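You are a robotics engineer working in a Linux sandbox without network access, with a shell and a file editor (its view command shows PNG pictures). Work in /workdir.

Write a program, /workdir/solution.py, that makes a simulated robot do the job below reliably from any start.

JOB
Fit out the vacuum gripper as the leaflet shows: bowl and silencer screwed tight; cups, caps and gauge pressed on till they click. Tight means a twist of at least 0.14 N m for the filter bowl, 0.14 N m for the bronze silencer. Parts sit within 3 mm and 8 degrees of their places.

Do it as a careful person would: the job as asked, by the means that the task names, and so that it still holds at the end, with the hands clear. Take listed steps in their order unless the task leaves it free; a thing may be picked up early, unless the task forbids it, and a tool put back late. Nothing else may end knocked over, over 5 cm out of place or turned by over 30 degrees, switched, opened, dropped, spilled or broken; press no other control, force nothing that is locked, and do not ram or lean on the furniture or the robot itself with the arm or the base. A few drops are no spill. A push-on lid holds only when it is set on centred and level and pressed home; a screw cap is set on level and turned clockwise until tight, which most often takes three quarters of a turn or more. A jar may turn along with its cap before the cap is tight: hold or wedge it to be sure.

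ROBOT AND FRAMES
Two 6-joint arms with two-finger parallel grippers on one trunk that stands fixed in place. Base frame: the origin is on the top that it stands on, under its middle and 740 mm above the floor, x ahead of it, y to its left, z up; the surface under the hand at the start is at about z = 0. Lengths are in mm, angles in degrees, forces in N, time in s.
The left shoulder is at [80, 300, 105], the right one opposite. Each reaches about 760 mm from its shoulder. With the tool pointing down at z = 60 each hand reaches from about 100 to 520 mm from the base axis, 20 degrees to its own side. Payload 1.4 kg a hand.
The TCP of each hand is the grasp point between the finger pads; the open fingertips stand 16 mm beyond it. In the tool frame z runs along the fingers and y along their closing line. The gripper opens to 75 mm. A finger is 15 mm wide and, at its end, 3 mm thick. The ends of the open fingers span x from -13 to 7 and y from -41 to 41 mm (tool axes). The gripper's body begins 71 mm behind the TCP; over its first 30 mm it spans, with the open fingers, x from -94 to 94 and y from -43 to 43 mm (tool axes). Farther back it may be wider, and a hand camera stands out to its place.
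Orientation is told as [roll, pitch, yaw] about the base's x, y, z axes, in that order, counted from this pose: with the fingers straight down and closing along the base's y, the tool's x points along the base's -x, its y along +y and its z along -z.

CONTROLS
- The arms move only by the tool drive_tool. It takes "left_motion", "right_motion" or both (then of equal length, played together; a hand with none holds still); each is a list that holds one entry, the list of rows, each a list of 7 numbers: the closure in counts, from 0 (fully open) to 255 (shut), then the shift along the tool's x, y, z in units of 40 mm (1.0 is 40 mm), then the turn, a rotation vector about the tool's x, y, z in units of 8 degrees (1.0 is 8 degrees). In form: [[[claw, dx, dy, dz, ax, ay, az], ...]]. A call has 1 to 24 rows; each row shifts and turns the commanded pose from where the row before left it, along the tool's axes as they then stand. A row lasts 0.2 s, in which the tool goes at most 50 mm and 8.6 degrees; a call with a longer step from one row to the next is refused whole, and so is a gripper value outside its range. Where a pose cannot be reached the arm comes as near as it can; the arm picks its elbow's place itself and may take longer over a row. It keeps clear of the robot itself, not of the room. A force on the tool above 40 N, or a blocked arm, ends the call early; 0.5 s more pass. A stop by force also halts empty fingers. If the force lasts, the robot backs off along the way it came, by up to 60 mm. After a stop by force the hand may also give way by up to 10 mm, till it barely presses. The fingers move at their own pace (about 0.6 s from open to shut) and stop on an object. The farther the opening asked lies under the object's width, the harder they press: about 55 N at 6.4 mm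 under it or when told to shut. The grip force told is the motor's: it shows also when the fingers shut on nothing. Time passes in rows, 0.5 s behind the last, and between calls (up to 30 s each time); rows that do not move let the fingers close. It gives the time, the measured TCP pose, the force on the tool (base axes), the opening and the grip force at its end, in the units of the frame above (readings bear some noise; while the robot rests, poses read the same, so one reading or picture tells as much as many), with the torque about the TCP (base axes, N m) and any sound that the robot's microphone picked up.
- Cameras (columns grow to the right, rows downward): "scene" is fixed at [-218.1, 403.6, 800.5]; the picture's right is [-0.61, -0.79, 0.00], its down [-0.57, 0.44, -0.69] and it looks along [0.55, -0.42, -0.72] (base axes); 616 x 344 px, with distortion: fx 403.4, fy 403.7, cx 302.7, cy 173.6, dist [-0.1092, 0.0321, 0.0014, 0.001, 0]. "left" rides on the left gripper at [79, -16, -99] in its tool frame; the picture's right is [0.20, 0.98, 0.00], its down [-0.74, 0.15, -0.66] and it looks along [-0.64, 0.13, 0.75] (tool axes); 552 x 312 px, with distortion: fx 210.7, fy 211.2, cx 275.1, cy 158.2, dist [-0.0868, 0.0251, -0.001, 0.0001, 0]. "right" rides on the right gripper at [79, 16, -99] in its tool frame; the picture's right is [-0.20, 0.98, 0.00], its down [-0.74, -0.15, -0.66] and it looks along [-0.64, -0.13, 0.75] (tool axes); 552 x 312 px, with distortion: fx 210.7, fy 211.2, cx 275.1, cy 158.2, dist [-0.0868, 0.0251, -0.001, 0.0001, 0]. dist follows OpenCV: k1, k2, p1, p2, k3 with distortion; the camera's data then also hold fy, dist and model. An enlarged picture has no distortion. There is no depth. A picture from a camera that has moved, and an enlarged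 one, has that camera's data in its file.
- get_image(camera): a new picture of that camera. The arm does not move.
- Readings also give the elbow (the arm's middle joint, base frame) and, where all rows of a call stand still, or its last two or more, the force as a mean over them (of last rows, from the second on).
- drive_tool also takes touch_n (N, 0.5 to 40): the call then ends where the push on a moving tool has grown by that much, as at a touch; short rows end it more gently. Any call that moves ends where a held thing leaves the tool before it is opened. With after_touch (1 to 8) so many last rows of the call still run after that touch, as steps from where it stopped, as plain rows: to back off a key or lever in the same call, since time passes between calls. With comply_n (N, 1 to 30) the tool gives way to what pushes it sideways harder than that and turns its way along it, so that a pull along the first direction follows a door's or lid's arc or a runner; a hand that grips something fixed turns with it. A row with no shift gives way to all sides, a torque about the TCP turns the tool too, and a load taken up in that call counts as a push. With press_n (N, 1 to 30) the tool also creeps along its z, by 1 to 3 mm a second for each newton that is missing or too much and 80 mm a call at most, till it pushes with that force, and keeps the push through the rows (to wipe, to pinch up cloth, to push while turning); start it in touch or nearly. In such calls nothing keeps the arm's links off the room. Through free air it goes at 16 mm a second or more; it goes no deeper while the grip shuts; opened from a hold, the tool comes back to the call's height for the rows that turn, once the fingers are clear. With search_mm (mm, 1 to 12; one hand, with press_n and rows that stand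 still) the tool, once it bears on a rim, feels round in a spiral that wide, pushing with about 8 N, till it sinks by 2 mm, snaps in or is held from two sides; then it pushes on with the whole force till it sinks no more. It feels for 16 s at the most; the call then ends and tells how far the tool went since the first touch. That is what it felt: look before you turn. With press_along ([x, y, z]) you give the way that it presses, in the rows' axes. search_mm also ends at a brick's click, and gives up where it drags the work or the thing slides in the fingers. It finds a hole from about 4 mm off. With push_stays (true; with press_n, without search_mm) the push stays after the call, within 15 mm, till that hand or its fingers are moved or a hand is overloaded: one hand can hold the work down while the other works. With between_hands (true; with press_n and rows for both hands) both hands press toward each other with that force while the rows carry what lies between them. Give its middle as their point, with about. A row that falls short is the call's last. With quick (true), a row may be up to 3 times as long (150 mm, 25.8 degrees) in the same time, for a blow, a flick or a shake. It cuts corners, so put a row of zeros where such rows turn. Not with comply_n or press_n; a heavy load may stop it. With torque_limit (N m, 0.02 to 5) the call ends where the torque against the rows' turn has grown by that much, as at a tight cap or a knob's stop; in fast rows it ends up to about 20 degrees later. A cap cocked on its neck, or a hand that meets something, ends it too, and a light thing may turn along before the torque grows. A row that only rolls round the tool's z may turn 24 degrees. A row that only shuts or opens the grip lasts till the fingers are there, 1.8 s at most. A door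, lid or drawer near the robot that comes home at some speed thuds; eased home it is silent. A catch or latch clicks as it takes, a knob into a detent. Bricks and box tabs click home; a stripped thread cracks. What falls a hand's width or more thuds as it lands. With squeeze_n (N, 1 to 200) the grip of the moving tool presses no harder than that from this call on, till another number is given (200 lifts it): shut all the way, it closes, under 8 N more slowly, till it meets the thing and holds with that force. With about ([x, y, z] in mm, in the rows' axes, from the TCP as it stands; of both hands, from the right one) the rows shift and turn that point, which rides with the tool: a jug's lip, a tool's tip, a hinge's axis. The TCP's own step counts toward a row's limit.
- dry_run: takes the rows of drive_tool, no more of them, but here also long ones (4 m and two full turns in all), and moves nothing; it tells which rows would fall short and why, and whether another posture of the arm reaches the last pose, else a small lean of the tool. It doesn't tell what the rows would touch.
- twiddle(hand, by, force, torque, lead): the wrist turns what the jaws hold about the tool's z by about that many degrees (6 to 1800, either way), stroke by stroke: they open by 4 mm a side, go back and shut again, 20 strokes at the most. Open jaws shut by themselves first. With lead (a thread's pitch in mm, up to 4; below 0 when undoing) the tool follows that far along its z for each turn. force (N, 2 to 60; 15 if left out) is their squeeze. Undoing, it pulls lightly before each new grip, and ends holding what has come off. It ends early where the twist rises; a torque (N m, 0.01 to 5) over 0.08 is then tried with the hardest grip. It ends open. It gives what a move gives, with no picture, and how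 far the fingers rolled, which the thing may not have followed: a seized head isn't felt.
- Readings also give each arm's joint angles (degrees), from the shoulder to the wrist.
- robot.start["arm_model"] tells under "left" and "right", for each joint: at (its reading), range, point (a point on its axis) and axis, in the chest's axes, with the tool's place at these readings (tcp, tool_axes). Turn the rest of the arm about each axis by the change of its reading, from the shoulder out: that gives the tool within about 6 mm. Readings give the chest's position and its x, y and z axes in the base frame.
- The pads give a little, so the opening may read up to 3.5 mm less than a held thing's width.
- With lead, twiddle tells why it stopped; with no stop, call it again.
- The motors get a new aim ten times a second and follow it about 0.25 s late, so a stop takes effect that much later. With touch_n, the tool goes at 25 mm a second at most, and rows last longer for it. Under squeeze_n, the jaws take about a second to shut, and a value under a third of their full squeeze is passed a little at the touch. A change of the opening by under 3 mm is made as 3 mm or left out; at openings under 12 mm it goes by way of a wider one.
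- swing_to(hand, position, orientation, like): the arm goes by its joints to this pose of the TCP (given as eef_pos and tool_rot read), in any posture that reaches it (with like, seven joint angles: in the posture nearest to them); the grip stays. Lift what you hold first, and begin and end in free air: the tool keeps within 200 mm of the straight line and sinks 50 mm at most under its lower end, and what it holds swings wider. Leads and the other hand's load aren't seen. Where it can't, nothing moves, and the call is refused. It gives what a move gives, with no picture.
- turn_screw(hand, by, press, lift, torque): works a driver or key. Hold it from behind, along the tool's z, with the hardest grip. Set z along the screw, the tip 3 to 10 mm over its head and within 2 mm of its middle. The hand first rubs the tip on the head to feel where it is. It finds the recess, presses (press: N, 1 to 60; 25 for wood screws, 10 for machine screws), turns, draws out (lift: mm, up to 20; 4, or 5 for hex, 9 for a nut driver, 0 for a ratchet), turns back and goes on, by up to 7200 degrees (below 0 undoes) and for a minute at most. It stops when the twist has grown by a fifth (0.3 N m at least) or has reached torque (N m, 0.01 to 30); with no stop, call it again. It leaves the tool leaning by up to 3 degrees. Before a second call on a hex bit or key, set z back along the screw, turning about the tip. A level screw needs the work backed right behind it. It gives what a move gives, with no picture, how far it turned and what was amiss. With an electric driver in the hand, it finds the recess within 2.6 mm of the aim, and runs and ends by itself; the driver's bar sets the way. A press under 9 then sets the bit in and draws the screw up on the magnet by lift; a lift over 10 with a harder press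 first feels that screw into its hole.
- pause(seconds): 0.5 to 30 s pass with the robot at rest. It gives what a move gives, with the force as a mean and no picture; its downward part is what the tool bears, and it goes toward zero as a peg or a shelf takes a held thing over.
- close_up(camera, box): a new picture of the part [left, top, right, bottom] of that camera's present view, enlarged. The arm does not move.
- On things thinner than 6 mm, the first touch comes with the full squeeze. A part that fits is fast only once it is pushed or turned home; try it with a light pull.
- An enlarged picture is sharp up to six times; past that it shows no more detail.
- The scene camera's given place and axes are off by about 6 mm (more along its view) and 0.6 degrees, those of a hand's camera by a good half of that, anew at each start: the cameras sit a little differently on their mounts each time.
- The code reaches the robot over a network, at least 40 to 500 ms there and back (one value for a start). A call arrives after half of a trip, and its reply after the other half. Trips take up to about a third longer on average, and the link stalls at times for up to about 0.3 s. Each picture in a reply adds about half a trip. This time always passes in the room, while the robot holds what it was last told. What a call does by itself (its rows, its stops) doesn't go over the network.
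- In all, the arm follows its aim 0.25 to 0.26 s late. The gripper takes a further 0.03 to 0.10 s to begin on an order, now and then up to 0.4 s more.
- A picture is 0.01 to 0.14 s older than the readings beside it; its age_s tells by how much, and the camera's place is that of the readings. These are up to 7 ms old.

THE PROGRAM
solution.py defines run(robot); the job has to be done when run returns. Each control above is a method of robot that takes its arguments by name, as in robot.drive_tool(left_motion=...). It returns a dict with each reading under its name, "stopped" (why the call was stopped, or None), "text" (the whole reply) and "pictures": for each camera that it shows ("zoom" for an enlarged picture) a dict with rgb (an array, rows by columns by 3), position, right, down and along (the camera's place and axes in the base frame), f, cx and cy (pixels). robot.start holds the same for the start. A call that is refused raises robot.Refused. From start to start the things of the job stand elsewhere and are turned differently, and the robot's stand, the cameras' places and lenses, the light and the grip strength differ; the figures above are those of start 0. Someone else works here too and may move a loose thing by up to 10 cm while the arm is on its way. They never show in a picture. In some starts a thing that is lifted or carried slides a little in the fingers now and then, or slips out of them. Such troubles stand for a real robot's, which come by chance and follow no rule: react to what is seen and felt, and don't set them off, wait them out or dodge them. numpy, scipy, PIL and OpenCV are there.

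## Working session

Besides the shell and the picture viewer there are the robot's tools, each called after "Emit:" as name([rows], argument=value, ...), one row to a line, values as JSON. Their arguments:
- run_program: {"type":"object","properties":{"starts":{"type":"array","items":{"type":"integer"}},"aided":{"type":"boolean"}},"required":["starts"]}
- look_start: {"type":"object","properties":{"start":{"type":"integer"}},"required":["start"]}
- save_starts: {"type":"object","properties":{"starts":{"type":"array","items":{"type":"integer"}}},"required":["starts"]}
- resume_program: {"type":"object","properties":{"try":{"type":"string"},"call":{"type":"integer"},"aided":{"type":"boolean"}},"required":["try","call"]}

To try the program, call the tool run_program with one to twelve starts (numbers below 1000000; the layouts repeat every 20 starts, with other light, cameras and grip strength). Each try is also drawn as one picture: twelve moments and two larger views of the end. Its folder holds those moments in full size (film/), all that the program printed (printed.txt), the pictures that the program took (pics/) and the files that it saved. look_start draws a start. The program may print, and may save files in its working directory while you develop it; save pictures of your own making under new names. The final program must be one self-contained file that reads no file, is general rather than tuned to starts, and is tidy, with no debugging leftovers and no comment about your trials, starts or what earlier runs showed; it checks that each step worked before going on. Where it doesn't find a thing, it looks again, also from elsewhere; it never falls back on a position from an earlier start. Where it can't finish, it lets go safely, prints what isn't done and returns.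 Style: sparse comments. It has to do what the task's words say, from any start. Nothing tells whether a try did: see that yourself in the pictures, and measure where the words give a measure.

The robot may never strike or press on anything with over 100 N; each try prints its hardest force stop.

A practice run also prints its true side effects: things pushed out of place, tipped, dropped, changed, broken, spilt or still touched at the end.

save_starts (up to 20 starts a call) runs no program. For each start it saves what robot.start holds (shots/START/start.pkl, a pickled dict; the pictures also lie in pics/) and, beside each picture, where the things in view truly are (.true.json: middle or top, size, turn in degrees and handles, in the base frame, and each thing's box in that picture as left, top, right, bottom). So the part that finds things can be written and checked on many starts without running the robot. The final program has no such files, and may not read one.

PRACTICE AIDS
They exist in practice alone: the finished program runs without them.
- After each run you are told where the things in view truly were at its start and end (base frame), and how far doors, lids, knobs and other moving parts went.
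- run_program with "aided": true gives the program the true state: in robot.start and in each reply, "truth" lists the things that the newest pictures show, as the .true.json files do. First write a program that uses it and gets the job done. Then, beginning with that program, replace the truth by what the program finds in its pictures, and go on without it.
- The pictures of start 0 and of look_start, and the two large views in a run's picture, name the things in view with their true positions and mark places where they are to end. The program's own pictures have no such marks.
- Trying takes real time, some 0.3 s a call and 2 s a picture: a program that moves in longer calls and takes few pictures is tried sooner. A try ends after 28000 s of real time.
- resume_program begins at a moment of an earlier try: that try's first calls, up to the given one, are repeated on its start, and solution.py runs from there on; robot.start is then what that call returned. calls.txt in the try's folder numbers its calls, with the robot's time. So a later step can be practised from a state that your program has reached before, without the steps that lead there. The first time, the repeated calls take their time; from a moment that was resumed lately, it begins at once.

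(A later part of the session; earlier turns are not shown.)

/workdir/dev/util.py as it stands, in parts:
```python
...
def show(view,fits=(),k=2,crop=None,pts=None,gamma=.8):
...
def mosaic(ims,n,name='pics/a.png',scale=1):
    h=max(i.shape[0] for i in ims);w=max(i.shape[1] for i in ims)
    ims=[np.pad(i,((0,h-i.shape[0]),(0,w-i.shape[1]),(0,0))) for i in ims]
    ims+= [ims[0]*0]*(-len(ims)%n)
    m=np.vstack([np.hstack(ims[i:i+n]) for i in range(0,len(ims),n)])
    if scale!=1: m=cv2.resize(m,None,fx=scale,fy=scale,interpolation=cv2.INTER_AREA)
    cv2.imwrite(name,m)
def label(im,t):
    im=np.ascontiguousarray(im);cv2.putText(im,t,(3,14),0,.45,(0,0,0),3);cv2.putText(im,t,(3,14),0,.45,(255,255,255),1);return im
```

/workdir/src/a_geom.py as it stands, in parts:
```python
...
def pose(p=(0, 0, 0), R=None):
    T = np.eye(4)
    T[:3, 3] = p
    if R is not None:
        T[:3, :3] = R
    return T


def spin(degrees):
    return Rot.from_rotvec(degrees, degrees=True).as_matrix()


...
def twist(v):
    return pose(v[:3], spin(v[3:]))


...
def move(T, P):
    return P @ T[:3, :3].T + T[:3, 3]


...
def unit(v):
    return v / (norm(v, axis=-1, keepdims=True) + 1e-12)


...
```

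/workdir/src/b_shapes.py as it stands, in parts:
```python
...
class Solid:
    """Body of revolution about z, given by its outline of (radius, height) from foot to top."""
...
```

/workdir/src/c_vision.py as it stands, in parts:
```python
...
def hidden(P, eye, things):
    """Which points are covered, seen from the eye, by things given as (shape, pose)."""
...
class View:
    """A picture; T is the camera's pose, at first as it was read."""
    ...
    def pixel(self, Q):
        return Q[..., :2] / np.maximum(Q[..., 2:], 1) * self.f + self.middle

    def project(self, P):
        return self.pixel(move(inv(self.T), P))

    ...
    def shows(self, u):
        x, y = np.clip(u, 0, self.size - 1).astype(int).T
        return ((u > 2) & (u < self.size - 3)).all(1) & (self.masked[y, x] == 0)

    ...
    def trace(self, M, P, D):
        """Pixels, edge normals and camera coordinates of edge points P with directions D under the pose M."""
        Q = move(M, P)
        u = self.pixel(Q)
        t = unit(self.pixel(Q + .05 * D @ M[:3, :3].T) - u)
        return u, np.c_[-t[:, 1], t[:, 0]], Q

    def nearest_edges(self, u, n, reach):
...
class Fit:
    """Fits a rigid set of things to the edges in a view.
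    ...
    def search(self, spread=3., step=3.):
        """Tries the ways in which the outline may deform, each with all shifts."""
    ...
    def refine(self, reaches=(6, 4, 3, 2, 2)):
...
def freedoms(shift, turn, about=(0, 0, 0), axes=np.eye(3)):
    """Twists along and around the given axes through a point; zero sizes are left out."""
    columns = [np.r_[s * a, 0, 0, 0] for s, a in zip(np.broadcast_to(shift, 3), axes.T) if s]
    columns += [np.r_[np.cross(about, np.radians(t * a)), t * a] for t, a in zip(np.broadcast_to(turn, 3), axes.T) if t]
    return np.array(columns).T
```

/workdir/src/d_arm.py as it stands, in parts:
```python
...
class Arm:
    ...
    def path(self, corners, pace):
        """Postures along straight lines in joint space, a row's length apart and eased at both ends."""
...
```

```bash
cd /workdir && rm -f dev/man*.pkl dev/views.pkl && cat runs/008_start21/printed.txt | cut -c1-260 | head -120; cat dev/t12.py
```

```text
fingers 0.9253731343283582 124 [-1.2  1.8  0.  -0.2  0.1  0.1]
left see 0.83 785 cam err [-10.4 -44.4   1.5  -0.2   0.5 -19.8]
left see 0.84 983 cam err [28.5 -1.3 -2.8  5.  -2.3 -1.5]
left see 0.83 973 cam err [ -7.2   9.6 -13.6  -0.4  -2.1  -0.7]
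fingers 0.8872180451127819 118 [ 1.7 -0.4  5.3 -0.  -0.   0.1]
right see 0.66 689 cam err [-145.4  -14.6  -14.2   22.7   -4.6  -16.5]
right see 0.82 1017 cam err [-41.6 -13.4  -3.    0.8   1.7   3.7]
right see 0.79 858 cam err [  6.3  -0.1 -16.9  -2.2   2.4  -2.2]
[331.7  56.4   1.3  -0.3  -0.6  -0.3   1.4   0.9  -1.5   0.5   0.8   0.7  -1.7   2.    0.8  -0.2   0.2   0.1   1.2  -0.7  -0.3  -1.5  -0.8   1.1   0.5   0.8   0.6   1.8   0.    6.1   0.   -0.1   0.1]
{'stopped': None, 'text': 'every row is in reach', 'every row is in reach': '', 'truth': [{'name': 'spacer sleeve', 'centre': [233.0, 211.0, 13.0], 'size': [19.0, 19.0, 25.0], 'yaw': 140.0, 'tilt': 0, 'foot_top_z': [0.0, 25.0]}, {'name': 'spacer sleeve', 'cent
left see 0.64 334 cam err [14.4 12.7 22.2  0.3 -1.  -2.4]
left see 0.59 557 cam err [-5.7 -3.7  2.2  2.9  2.  -1.4]
left see 0.86 411 cam err [-10.6  -2.6   3.9   4.7   0.    2.4]
left see 0.87 350 cam err [ -6.  -16.   -3.8  -2.    0.3   1.9]
left see 0.83 911 cam err [  8.4 -13.   -9.4  -4.   -1.8   1.7]
left see 0.84 652 cam err [ 7.2 -8.6 -3.2 -0.7 -1.1 -3.7]
left see 0.62 430 cam err [-8.8  2.9 -1.9 -1.9 -0.1  1. ]
left see 0.83 738 cam err [-1.6  2.9  1.6  2.1  0.1 -2.1]
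left see 0.67 684 cam err [-6.9 10.8  1.2  0.3 -0.9 -2.6]
left see 0.7 470 cam err [-8.4 10.7 -6.3  1.5  2.6 -0.6]
left see 0.88 57 cam err [ 23.5  18.3 -12.4  -3.5   1.2   3.1]
left see 0.89 231 cam err [ -4.   10.9 -14.   -5.3   2.5  -0.6]
left see 0.65 428 cam err [ -9.   13.2 -26.7  -2.1  -2.4  -0.6]
left see 0.74 394 cam err [-1.4  5.3 -4.9 -3.  -1.6 -1.8]
no route
right see 0.87 501 cam err [  7.1 -32.1 -11.3  -2.   -1.6  -2.8]
right see 0.81 514 cam err [ 4.   0.8 -2.7  1.6 -0.5 -2.5]
right see 0.76 534 cam err [-10.3   3.7   6.2   3.7  -1.    1. ]
right see 0.78 575 cam err [ 5.8 -2.3  6.1  2.3 -1.3  1.5]
right see 0.42 380 cam err [ -1.8 -16.1   8.   -0.    0.4   3.3]
right see 0.74 534 cam err [ -1.2 -10.2   6.8  -0.2   1.8   1.8]
right see 0.63 353 cam err [  2.5   4.8 -13.2   1.3   1.4   0.4]
right see 0.64 648 cam err [ 3.8  7.4 -7.  -0.8  2.1  1.3]
right see 0.64 328 cam err [-10.4  -5.5  -1.8  -2.   -0.7   0.3]
right see 0.81 696 cam err [ 3.  -2.6  4.8 -1.  -0.3  2.4]
right see 0.72 421 cam err [-3.4 -5.8 11.3 -2.3  1.3  2.2]
right see 0.82 901 cam err [-5.2 -5.7 -6.8 -1.5  1.5 -1. ]
right see 0 0 cam err [-18.  -24.5 -49.    5.6  -5.5   0.3]
right see 0 0 cam err [-71.6 -69.6  -1.5   4.1  -4.3  -8.5]
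right see 0.91 168 cam err [-1.6 -7.9 13.7  5.1 -1.5  1.4]
right see 0.86 142 cam err [ -2.2 -17.5  13.4   3.7  -1.7   1.1]
right see 0.28 247 cam err [ -3.8 -17.2  11.6  -0.8  -0.2  -0.4]
right see 0.76 398 cam err [-9.1 -8.7 16.1  1.7  4.4  2. ]
right see 0 0 cam err [ 0.  0.  0.  0. -0.  0.]
right see 0 0 cam err [ 0.  0. -0. -0. -0. -0.]
right see 0 0 cam err [ 0.  0.  0.  0. -0.  0.]
right see 0 0 cam err [ 0.  0. -0. -0. -0.  0.]
right see 0.59 405 cam err [-10.1  -8.7   0.2   4.6  -1.1   1.5]
right see 0.98 42 cam err [ 3.7 -8.9  4.8  3.2  1.5  0.8]
right see 0 0 cam err [ 6.6 31.5 32.5 -3.4  2.6 -1.6]
right see 0 0 cam err [-35.9  19.9  28.9  -2.4  -2.2  -1.4]
right see 0.86 178 cam err [-9.4 -1.1  9.   3.  -0.2  0.7]
right see 0.46 479 cam err [-2.7 -8.7  5.8  1.8 -0.3  1.9]
right see 0.67 260 cam err [-1.6 -8.9  7.3  0.5  1.2  1.3]
[334.2  55.9   0.9  -0.7   0.3  -0.5   1.4   0.7  -2.3  -0.1   0.6   0.7  -1.4   2.6   1.3  -0.1   0.2   0.1   0.8  -0.4  -0.3  -1.5  -1.    1.1   0.2   0.7   0.7   2.1   0.6   6.5  -0.   -0.1   0.1]
for f in ('src/a_geom.py','src/b_shapes.py','src/c_vision.py','dev/util.py'): exec(open(f).read())
A=[r['pictures']['zoom'] for n,k,r in pickle.load(open('runs/005_start1/log.pkl','rb')) if n=='close_up']
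B=[r['pictures']['zoom'] for n,k,r in pickle.load(open('runs/006_start1/log.pkl','rb')) if n=='close_up']
S=dict(
sleeve=Solid([(5.6,.9),(6.5,0),(9,0),(9.5,.5),(9.5,24.5),(9,25),(6.5,25),(5.6,24.1),(5.6,.9)]),
cap=Solid([(0,0),(7.5,0),(8,.5),(8,16.5),(6.5,18),(0,18)]),
element=Solid([(5.4,.8),(6.2,0),(11.3,0),(12,.7),(12,25.3),(11.3,26),(6.2,26),(5.4,25.2),(5.4,.8)]),
cartridge=Solid([(0,0),(4.3,0),(5.6,1.3),(5.6,26),(8.5,26),(8.5,42.2),(7.7,43),(3,43),(0,43)]),
cup=Solid([(0,0),(8.5,0),(8.5,12),(15,17),(11,21),(15,25),(11,29),(17.5,35),(17.5,36),(3,31),(0,31)]),
bowl=Solid([(0,0),(20.3,0),(20.3,12),(18.5,12),(18.5,42),(16.5,44),(0,44)]),
gauge=Solid([(0,0),(4,0),(4,13),(7,13),(7,18),(20,18),(20,34),(18,34),(0,34)]),
silencer=Solid([(12,0),(16,0),(16,11),(15,11),(15,43),(13,45),(0,45)]))
T=[('sleeve',A[0],(233,211,0)),('sleeve',B[4],(437,208,0)),('cap',A[8],(216,-213,0)),('cup',B[0],(114,137,0)),('cup',A[2],(231,125,0)),('cartridge',B[2],(156,-20,0)),('bowl',B[6],(348,-344,0)),('bowl',B[7],(348,-344,0)),('gauge',B[8],(389,-232,21)),('gauge',B[9],(389,-232,21)),('element',B[10],(460,-208,0)),('silencer',A[6],None)]
ims=[]
for k,p,xy in T:
    v=View(p);P=pose(xy) if xy else pose((235,-59,16),spin([0,0,123])@spin([90,0,0]))@pose((0,0,-22.5))
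    best=None
    for P in [P] if xy else [pose((235,-59,16),spin([0,0,a])@spin([90,0,0]))@pose((0,0,-22.5)) for a in range(0,360,20)]:
      for du in [(0,0),(-80,0),(80,0),(0,80),(0,-80)]:
        M=pose([du[0]*170/v.f,du[1]*170/v.f,0])@inv(v.T)@P
        f=Fit(v,[(S[k],pose())],M,freedoms(6,[2,2,0],S[k].centre)).search()
        f.start=f.M;f.x*=0;f.refine((8,6,4,4,3,3))
        if best is None or f.score>best.score: best=f
    f=best;print(k,round(f.share,2),f.count)
    c=v.pixel(move(f.M,S[k].centre));ims.append(show(v,[f],2,(c[0],c[1],450,500),gamma=.7))
mosaic(ims,4)
```

View /workdir/start0/pics/000_scene.png

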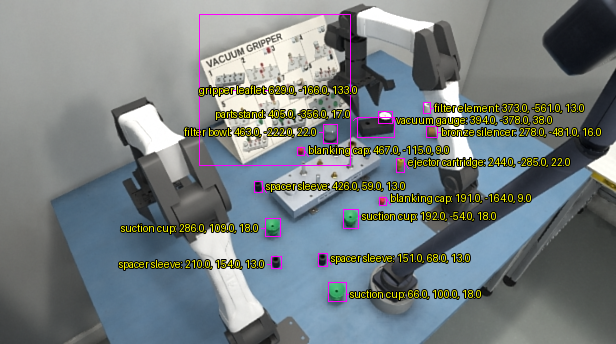

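```bash
cd /workdir && cat > dev/t13.py <<'EOF'
for f in ('src/a_geom.py','src/b_shapes.py','src/c_vision.py','dev/util.py'): exec(open(f).read())
data,log=pickle.load(open('runs/008_start21/log.pkl','rb'))
def load(run,i):
    b=f'{run}/pics/{i:03d}_zoom';j=json.load(open(b+'.json'));j['rgb']=cv2.imread(b+'.png')[:,:,::-1];return View(j)
print(json.load(open('runs/008_start21/pics/%03d_zoom.json'%data[0]['pic'])))
ims=[]
for d in data:
    v=load('runs/008_start21',d['pic']);v.T=d['T2']
    c=v.project(np.array(d['c'],float))
    ims.append(label(show(v,[],1,(c[0],c[1],230,250),gamma=.6),d['kind']+str(d['pic'])+(' m' if d['man'] else '')))
print(len(ims));mosaic(ims,8)
EOF
python3 dev/t13.py
```

```text
{'position': [170.2, 25.1, 207.1], 'right': [-0.4689, 0.88, -0.0758], 'down': [0.5414, 0.3541, 0.7626], 'along': [0.6979, 0.3165, -0.6425], 'f': 273.8, 'cx': 274.7, 'cy': 192.9, 'age_s': 0.043}Traceback (most recent call last):
  File "/workdir/dev/t13.py", line 8, in <module>
    v=load('runs/008_start21',d['pic']);v.T=d['T2']
  File "/workdir/dev/t13.py", line 4, in load
    b=f'{run}/pics/{i:03d}_zoom';j=json.load(open(b+'.json'));j['rgb']=cv2.imread(b+'.png')[:,:,::-1];return View(j)
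                                             ~~~~^^^^^^^^^^^
FileNotFoundError: [Errno 2] No such file or directory: 'runs/008_start21/pics/014_zoom.json'
```

View /workdir/pics/a.png

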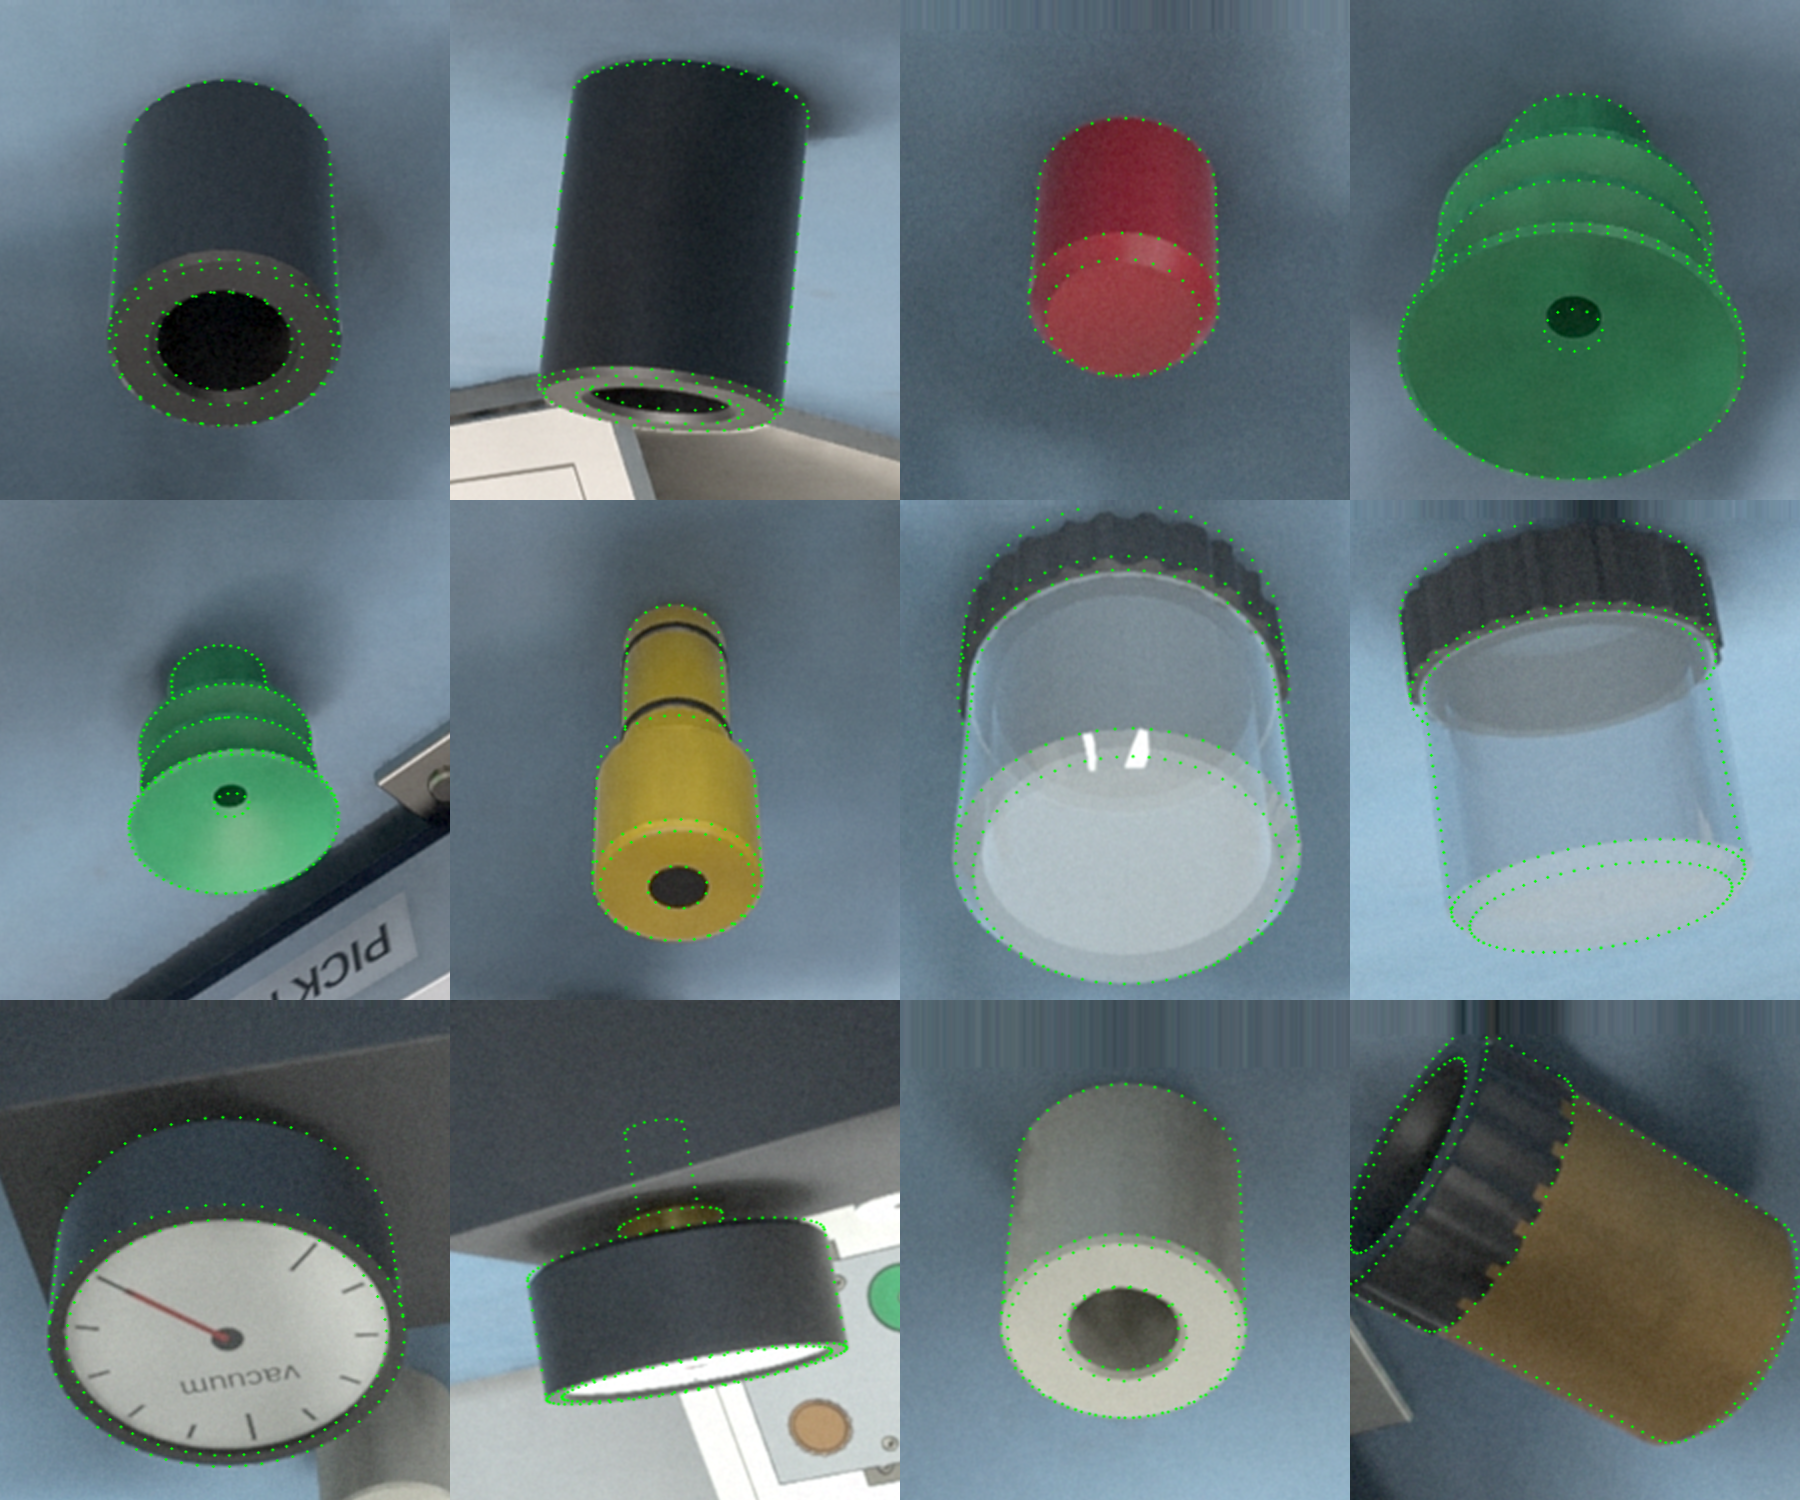

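```bash
cd /workdir && ls runs/008_start21/ runs/008_start21/pics | tr '\n' ' ' | cut -c1-2500; python3 -c "
import pickle
data,log=pickle.load(open('runs/008_start21/log.pkl','rb'))
print([(d['kind'],d['pic']) for d in data])"
```

```text
runs/008_start21/: calls.txt film film.png log.pkl pics printed.txt solution.py  runs/008_start21/pics: 000_left.json 000_left.png 000_right.json 000_right.png 000_scene.json 000_scene.png 003_zoom.json 003_zoom.png 004_zoom.json 004_zoom.png 008_zoom.json 008_zoom.png 012_zoom.json 012_zoom.png 018_zoom.json 018_zoom.png 019_zoom.json 019_zoom.png 023_zoom.json 023_zoom.png 027_zoom.json 027_zoom.png 032_zoom.json 032_zoom.png 033_zoom.json 033_zoom.png 037_zoom.json 037_zoom.png 038_zoom.json 038_zoom.png 041_zoom.json 041_zoom.png 042_zoom.json 042_zoom.png 046_zoom.json 046_zoom.png 047_zoom.json 047_zoom.png 051_zoom.json 051_zoom.png 052_zoom.json 052_zoom.png 057_zoom.json 057_zoom.png 058_zoom.json 058_zoom.png 062_zoom.json 062_zoom.png 063_zoom.json 063_zoom.png 066_zoom.json 066_zoom.png 067_zoom.json 067_zoom.png 071_zoom.json 071_zoom.png 072_zoom.json 072_zoom.png 075_zoom.json 075_zoom.png 076_zoom.json 076_zoom.png 080_zoom.json 080_zoom.png 081_zoom.json 081_zoom.png 086_zoom.json 086_zoom.png 087_zoom.json 087_zoom.png 091_zoom.json 091_zoom.png 092_zoom.json 092_zoom.png 095_zoom.json 095_zoom.png 096_zoom.json 096_zoom.png 100_zoom.json 100_zoom.png 101_zoom.json 101_zoom.png 107_zoom.json 107_zoom.png 108_zoom.json 108_zoom.png 112_zoom.json 112_zoom.png 113_zoom.json 113_zoom.png 116_zoom.json 116_zoom.png 118_zoom.json 118_zoom.png 121_zoom.json 121_zoom.png 122_zoom.json 122_zoom.png 126_zoom.json 126_zoom.png 127_zoom.json 127_zoom.png 130_zoom.json 130_zoom.png 131_zoom.json 131_zoom.png 136_zoom.json 136_zoom.png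 137_zoom.json 137_zoom.png 140_zoom.json 140_zoom.png 141_zoom.json 141_zoom.png 145_zoom.json 145_zoom.png 146_zoom.json 146_zoom.png 149_zoom.json 149_zoom.png 150_zoom.json 150_zoom.png 153_zoom.json 153_zoom.png 154_zoom.json 154_zoom.png 158_zoom.json 158_zoom.png 159_zoom.json 159_zoom.png 164_zoom.json 164_zoom.png 165_zoom.json 165_zoom.png 168_zoom.json 168_zoom.png 169_zoom.json 169_zoom.png 172_zoom.json 172_zoom.png 173_zoom.json 173_zoom.png 177_zoom.json 177_zoom.png 178_zoom.json 178_zoom.png 181_zoom.json 181_zoom.png 182_zoom.json 182_zoom.png 185_zoom.json 185_zoom.png 186_zoom.json 186_zoom.png 191_zoom.json 191_zoom.png 192_zoom.json 192_zoom.png 195_zoom.json 195_zoom.png 196_zoom.json 196_zoom.png 199_zoom.json 199_zoom.png 200_zoom.json 200_zoom.png 204_zoom.json 204_zoom.png 205_zoom.json 205_zoom.png 208_zoom.json 208_zoom.png 209_zoom.json 209_zoom.png 212_zoom.json 212_zoom.png 213_zoom.json 21
[('sleeve', 12), ('sleeve', 14), ('sleeve', 16), ('sleeve', 18), ('cup', 20), ('cup', 22), ('cup', 24), ('cup', 26), ('cup', 28), ('cup', 30), ('cartridge', 32), ('cartridge', 34), ('cartridge', 36), ('cartridge', 38), ('cap', 40), ('cap', 42), ('cap', 44), ('cap', 46), ('cap', 48), ('cap', 50), ('silencer', 52), ('silencer', 54), ('silencer', 56), ('silencer', 58), ('silencer', 60), ('silencer', 62), ('gauge', 64), ('gauge', 66), ('gauge', 68), ('gauge', 70), ('gauge', 72), ('gauge', 74), ('bowl', 76), ('bowl', 78), ('bowl', 80), ('bowl', 82), ('bowl', 84), ('bowl', 86), ('element', 88), ('element', 90), ('element', 92), ('element', 94), ('element', 96)]
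```

```bash
cd /workdir && cat >> dev/util.py <<'EOF'
def load(run,call,cam='zoom'):
    b=f'{run}/pics/{call:03d}_{cam}';j=json.load(open(b+'.json'));j['rgb']=cv2.imread(b+'.png')[:,:,::-1];return View(j)
def zooms(run):
    return sorted(int(os.path.basename(f).split('_')[0]) for f in glob.glob(run+'/pics/*_zoom.png'))
EOF
cat > dev/t13.py <<'EOF'
for f in ('src/a_geom.py','src/b_shapes.py','src/c_vision.py','dev/util.py'): exec(open(f).read())
R='runs/008_start21';data,log=pickle.load(open(R+'/log.pkl','rb'));zs=zooms(R)
ims=[]
for d in data:
    v=load(R,zs[d['pic']-1]);v.T=d['T2']
    c=v.project(np.array(d['c'],float))
    ims.append(label(show(v,[],1,(c[0],c[1],230,250),gamma=.6),d['kind']+str(d['pic'])+(' m' if d['man'] else '')))
print(len(ims));mosaic(ims,8)
EOF
python3 dev/t13.py
```

```text
43
```

View /workdir/pics/a.png

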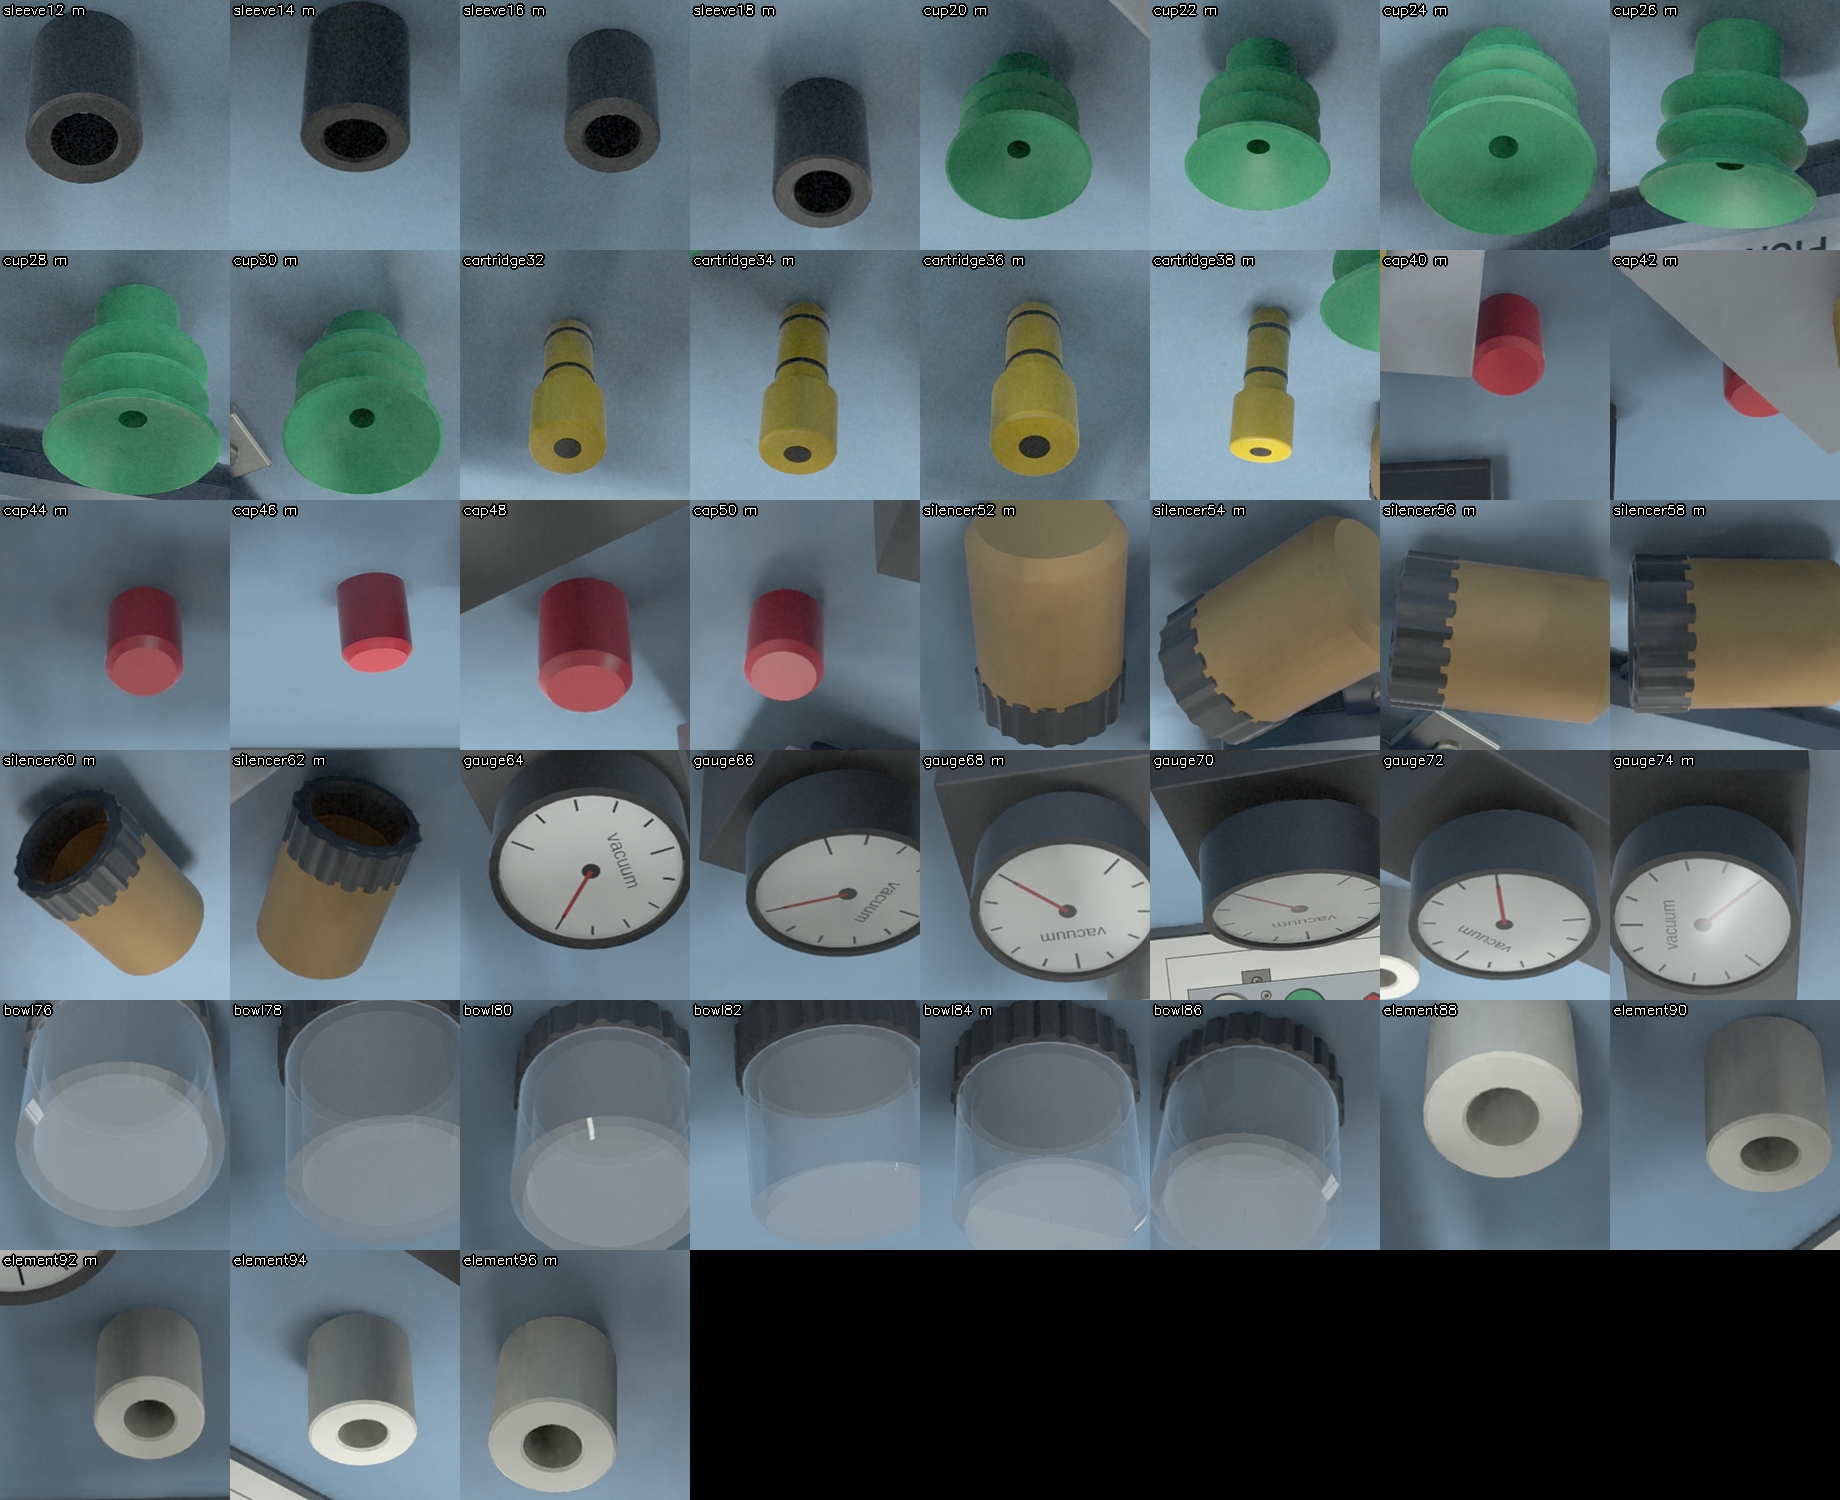

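```bash
cd /workdir && cat > dev/t14.py <<'EOF'
for f in ('src/a_geom.py','src/b_shapes.py','src/c_vision.py','dev/util.py'): exec(open(f).read())
from scipy.optimize import least_squares
R='runs/008_start21';data,log=pickle.load(open(R+'/log.pkl','rb'));zs=zooms(R)
P0=dict(
sleeve=(dict(R=9.5,c=.8,r=5.6,ci=.9),lambda R,c,r,ci:([(r,ci),(r+ci,0),(R-c,0),(R,c),(R,25-c),(R-c,25),(r+ci,25),(r,25-ci),(r,ci)],[0,1,2,5,6,8])),
cap=(dict(R=8,c=1.5,cz=1.5),lambda R,c,cz:([(0,0),(R,0),(R,18-cz),(R-c,18),(0,18)],[])),
element=(dict(R=12,c=.7,r=5.4,ci=.8),lambda R,c,r,ci:([(r,ci),(r+ci,0),(R-c,0),(R,c),(R,26-c),(R-c,26),(r+ci,26),(r,26-ci),(r,ci)],[0,1,2,8])),
cartridge=(dict(r=5.6,c=1.3,h=28,R=8.5,ct=.8,rh=3,o1=5.5,o2=20.5),lambda r,c,h,R,ct,rh,o1,o2:([(0,0),(r-c,0),(r,c),(r,h),(R,h),(R,43-ct),(R-ct,43),(rh,43),(0,43)],[3])),
cup=(dict(n=8.5,z0=12,R1=15,z1=17,r1=11,y1=21,R2=15,z2=25,r2=11,y2=29,L=17.5,zl=35,rh=3,zh=29),lambda n,z0,R1,z1,r1,y1,R2,z2,r2,y2,L,zl,rh,zh:([(0,0),(n,0),(n,z0),(R1,z1),(r1,y1),(R2,z2),(r2,y2),(L,zl),(L,36),(rh,zh),(0,zh)],[])),
bowl=(dict(K=20,zk=12,R=18.5,c=2,cz=2),lambda K,zk,R,c,cz:([(0,0),(K,0),(K,zk),(R,zk),(R,44-cz),(R-c,44),(0,44)],[])),
gauge=(dict(z0=20,R=20,r=18,d=.3),lambda z0,R,r,d:([(0,z0),(R,z0),(R,34),(r,34),(0,34)],[])),
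silencer=(dict(ri=12,K=15.7,zk=11,R=15,c=2,cz=2),lambda ri,K,zk,R,c,cz:([(ri,0),(K,0),(K,zk),(R,zk),(R,45-cz),(R-c,45),(0,45)],[])))
def pts(o,faint,eye):
    P=[];D=[];t=np.linspace(0,2*np.pi,90,endpoint=False)
    for i,(r,z) in enumerate(o):
        if r>0 and i not in faint: P.append(np.c_[r*np.cos(t),r*np.sin(t),0*t+z]);D.append(np.c_[-np.sin(t),np.cos(t),0*t])
    reach,side=np.hypot(eye[0],eye[1]),np.arctan2(eye[1],eye[0])
    return P,D,reach,side
def model(o,faint,eye,segs):
    P,D,reach,side=pts(o,faint,eye)
    for i,n in segs:
        (r0,z0),(r1,z1)=o[i],o[i+1]
        cos=np.clip((r0-(r1-r0)/(z1-z0)*(z0-eye[2]))/reach,-1,1)
        for t in side+np.array([-1,1])*np.arccos(cos):
            e=np.array([np.cos(t),np.sin(t),0]);a,b=r0*e+z0*Z,r1*e+z1*Z
            P.append(a+(np.arange(n)[:,None]+.5)/n*(b-a));D.append(np.tile(unit(b-a),(n,1)))
    return np.vstack(P),np.vstack(D)
ims=[];out={}
for kind in sys.argv[1:]:
    p0,fn=P0[kind];names=list(p0);p=np.array(list(p0.values()),float);views=[];Ms=[];Ws=[]
    S=Solid(*fn(*p))
    for d in data:
        if d['kind']!=kind or d['pic'] in(40,42): continue
        v=load(R,zs[d['pic']-1]);v.T=d['T2'] if not d['man'] or d['man'][1]<330 else d['W2']@inv(d['man'][0]);c=d['c']
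        if kind=='silencer': W=pose(c,spin([0,0,float(os.environ.get('A',0))])@spin([90,0,0]))@pose((0,0,-22.5))
        else: W=pose((c[0],c[1],21 if kind=='gauge' else 0))
        cands=[W] if kind!='silencer' else [pose(c,spin([0,0,a])@spin([90,0,0]))@pose((0,0,-22.5)) for a in (range(0,360,15) if not Ws else [A])]
        best=None
        for j,W in enumerate(cands):
            f=Fit(v,[(S,pose())],inv(v.T)@W,freedoms(4,[.5,.5,0] if kind!='silencer' else [.5,5,0],S.centre)).search();f.start=f.M;f.x*=0;f.refine((8,6,4,4,3,3))
            if best is None or f.score>best[0].score: best=f,W,j
        if not Ws: A=best[2]*15
        views.append(v);Ms.append(best[0].M);Ws.append(best[1])
    o,faint=fn(*p);segs=[(i,int((o[i+1][1]-o[i][1])/.8)) for i in range(len(o)-1) if o[i+1][1]-o[i][1]>2.2 and (o[i][0]==o[i+1][0])]
    x=np.r_[p,np.zeros(5*len(views))];n=len(p)
    def Mof(x,j): t=x[n+5*j:n+5*j+5];return Ms[j]@pose(S.centre)@twist(np.r_[t,0])@pose(-S.centre)
    for reach in (6,4,3,3,2,2):
        o,faint=fn(*x[:n]);S2=Solid(o,faint);C=[]
        for j,v in enumerate(views):
            M=Mof(x,j);eye=inv(M)[:3,3];P,D=model(o,faint,eye,segs);u,nn,_=v.trace(M,P,D)
            k=np.flatnonzero(~hidden(P,eye,[(S2,pose())])&v.shows(u));g,s=v.nearest_edges(u[k],nn[k],reach)
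            C.append((k,u[k]+g[:,None]*nn[k],nn[k],np.sqrt(s)))
        def res(x):
            o,faint=fn(*x[:n]);r=[(x[:n]-p)*.3]
            for j,v in enumerate(views):
                M=Mof(x,j);P,_=model(o,faint,inv(M)[:3,3],segs);k,t,nn,w=C[j]
                r.append(w*((v.pixel(move(M,P[k]))-t)*nn).sum(1));r.append(x[n+5*j+3:n+5*j+5]*2)
            return np.concatenate(r)
        x=least_squares(res,x,loss='cauchy',f_scale=reach/5,max_nfev=8).x
    print(kind,{k:round(float(a),2) for k,a in zip(names,x[:n])},'rms',np.median(abs(res(x))).round(2))
    S2=Solid(*fn(*x[:n]))
    for j,v in enumerate(views):
        T=v.T@Mof(x,j);print('   ',move(T,S.centre)-move(Ws[j],S.centre),'axis',np.degrees(T[:3,2]-Ws[j][:3,2]))
        f=Fit(v,[(S2,pose())],Mof(x,j),freedoms(1,1));c=v.pixel(move(f.M,S.centre))
        if j in (0,1,3): ims.append(show(v,[f],2,(c[0],c[1],460,520),gamma=.6))
mosaic(ims,3 if len(ims)<10 else 6,scale=1 if len(ims)<10 else .7)
EOF
python3 dev/t14.py sleeve cap element cartridge cup bowl gauge silencer
```

```text
sleeve {'R': 9.26, 'c': 0.71, 'r': 5.32, 'ci': 0.67} rms 0.13
    [-2.74  9.44  3.13] axis [ 0.05 -0.11 -0.  ]
    [-5.21  9.95  2.38] axis [-0.02  0.11 -0.  ]
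    [-6.06  7.79  3.71] axis [-0.26 -0.17 -0.  ]
    [-3.59  5.15  3.26] axis [-0.04 -0.44 -0.  ]
cap {'R': 7.87, 'c': 1.42, 'cz': 2.1} rms 0.11
    [1.75 7.28 2.06] axis [-0.05 -0.06 -0.  ]
    [1.4  6.82 0.35] axis [ 0.22  0.11 -0.  ]
    [ 1.13  6.68 -0.52] axis [ 0.67 -0.1  -0.  ]
    [2.14 5.81 1.55] axis [ 0.17 -0.1  -0.  ]
element {'R': 11.95, 'c': 0.63, 'r': 5.46, 'ci': 0.62} rms 0.11
    [ 2.74 10.39 -0.37] axis [ 0.44  0.17 -0.  ]
    [ 2.44  9.6  -0.19] axis [ 0.29  0.2  -0.  ]
    [ 2.1   7.65 -0.22] axis [ 0.41  0.08 -0.  ]
    [ 1.9   7.98 -1.66] axis [ 0.48  0.14 -0.  ]
    [ 2.32  8.37 -0.77] axis [ 0.4   0.23 -0.  ]
cartridge {'r': 5.78, 'c': 3.67, 'h': 28.29, 'R': 8.18, 'ct': 0.7, 'rh': 2.87, 'o1': 5.5, 'o2': 20.5} rms 0.15
    [2.6  2.6  8.09] axis [ 0.61  0.71 -0.01]
    [1.85 5.74 6.45] axis [ 0.59  0.57 -0.01]
    [-1.83  5.82  5.29] axis [ 0.01  0.75 -0.  ]
    [-2.7   7.65  4.17] axis [ 0.75 -0.34 -0.01]
cup {'n': 9.4, 'z0': 11.92, 'R1': 15.43, 'z1': 16.05, 'r1': 11.62, 'y1': 21.16, 'R2': 15.42, 'z2': 24.52, 'r2': 8.83, 'y2': 27.93, 'L': 17.71, 'zl': 36.0, 'rh': 2.88, 'zh': 29.09} rms 0.18
    [-1.59  3.73  0.24] axis [-0.18 -0.11 -0.  ]
    [-1.79  4.05  0.58] axis [ 0.11 -0.11 -0.  ]
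    [-2.36  4.2   1.11] axis [ 0.48 -0.02 -0.  ]
    [-2.65  4.3   1.09] axis [ 1.78 -0.64 -0.03]
    [-2.97  3.99  1.13] axis [ 0.21  0.01 -0.  ]
    [-2.34  3.62  0.72] axis [ 0.3   0.15 -0.  ]
bowl {'K': 21.21, 'zk': 11.35, 'R': 19.83, 'c': 2.67, 'cz': 3.04} rms 0.14
    [ 3.27  3.46 -4.61] axis [-1.15 -3.35 -0.11]
    [ 6.55  4.83 -2.41] axis [ 0.58  0.45 -0.  ]
    [ 6.4   5.26 -2.68] axis [ 0.69  0.24 -0.  ]
    [ 7.41  5.39 -3.27] axis [ 0.66  0.14 -0.  ]
    [ 7.6   8.14 -1.39] axis [ 0.23 -0.01 -0.  ]
    [ 5.27  8.29 -3.39] axis [ 0.82  0.33 -0.01]
gauge {'z0': 19.29, 'R': 19.68, 'r': 17.87, 'd': 0.3} rms 0.16
    [4.45 7.65 0.61] axis [ 0.62  0.04 -0.  ]
    [ 3.42  8.5  -0.9 ] axis [ 1.45 -0.89 -0.03]
    [ 2.52  6.81 -1.51] axis [ 1.79  0.2  -0.03]
    [ 1.31  6.39 -1.27] axis [ 0.61  0.2  -0.  ]
    [ 2.11  5.29 -0.08] axis [ 0.63  0.08 -0.  ]
    [3.75 5.94 0.73] axis [-0.11  1.57 -0.02]
silencer {'ri': 11.82, 'K': 15.58, 'zk': 11.25, 'R': 15.54, 'c': 2.54, 'cz': 2.98} rms 0.26
    [-0.32  5.65  2.14] axis [-3.61 -2.3   1.74]
    [ 0.97  4.15 -0.07] axis [-3.63 -2.28  0.24]
    [1.16 3.61 1.02] axis [-3.08 -1.91  0.13]
    [0.2  4.02 0.54] axis [-3.51 -2.2  -0.04]
    [-0.18  5.31 -0.34] axis [-3.36 -2.1  -0.36]
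    [-0.43  4.55 -1.11] axis [-3.59 -2.26 -0.55]
```

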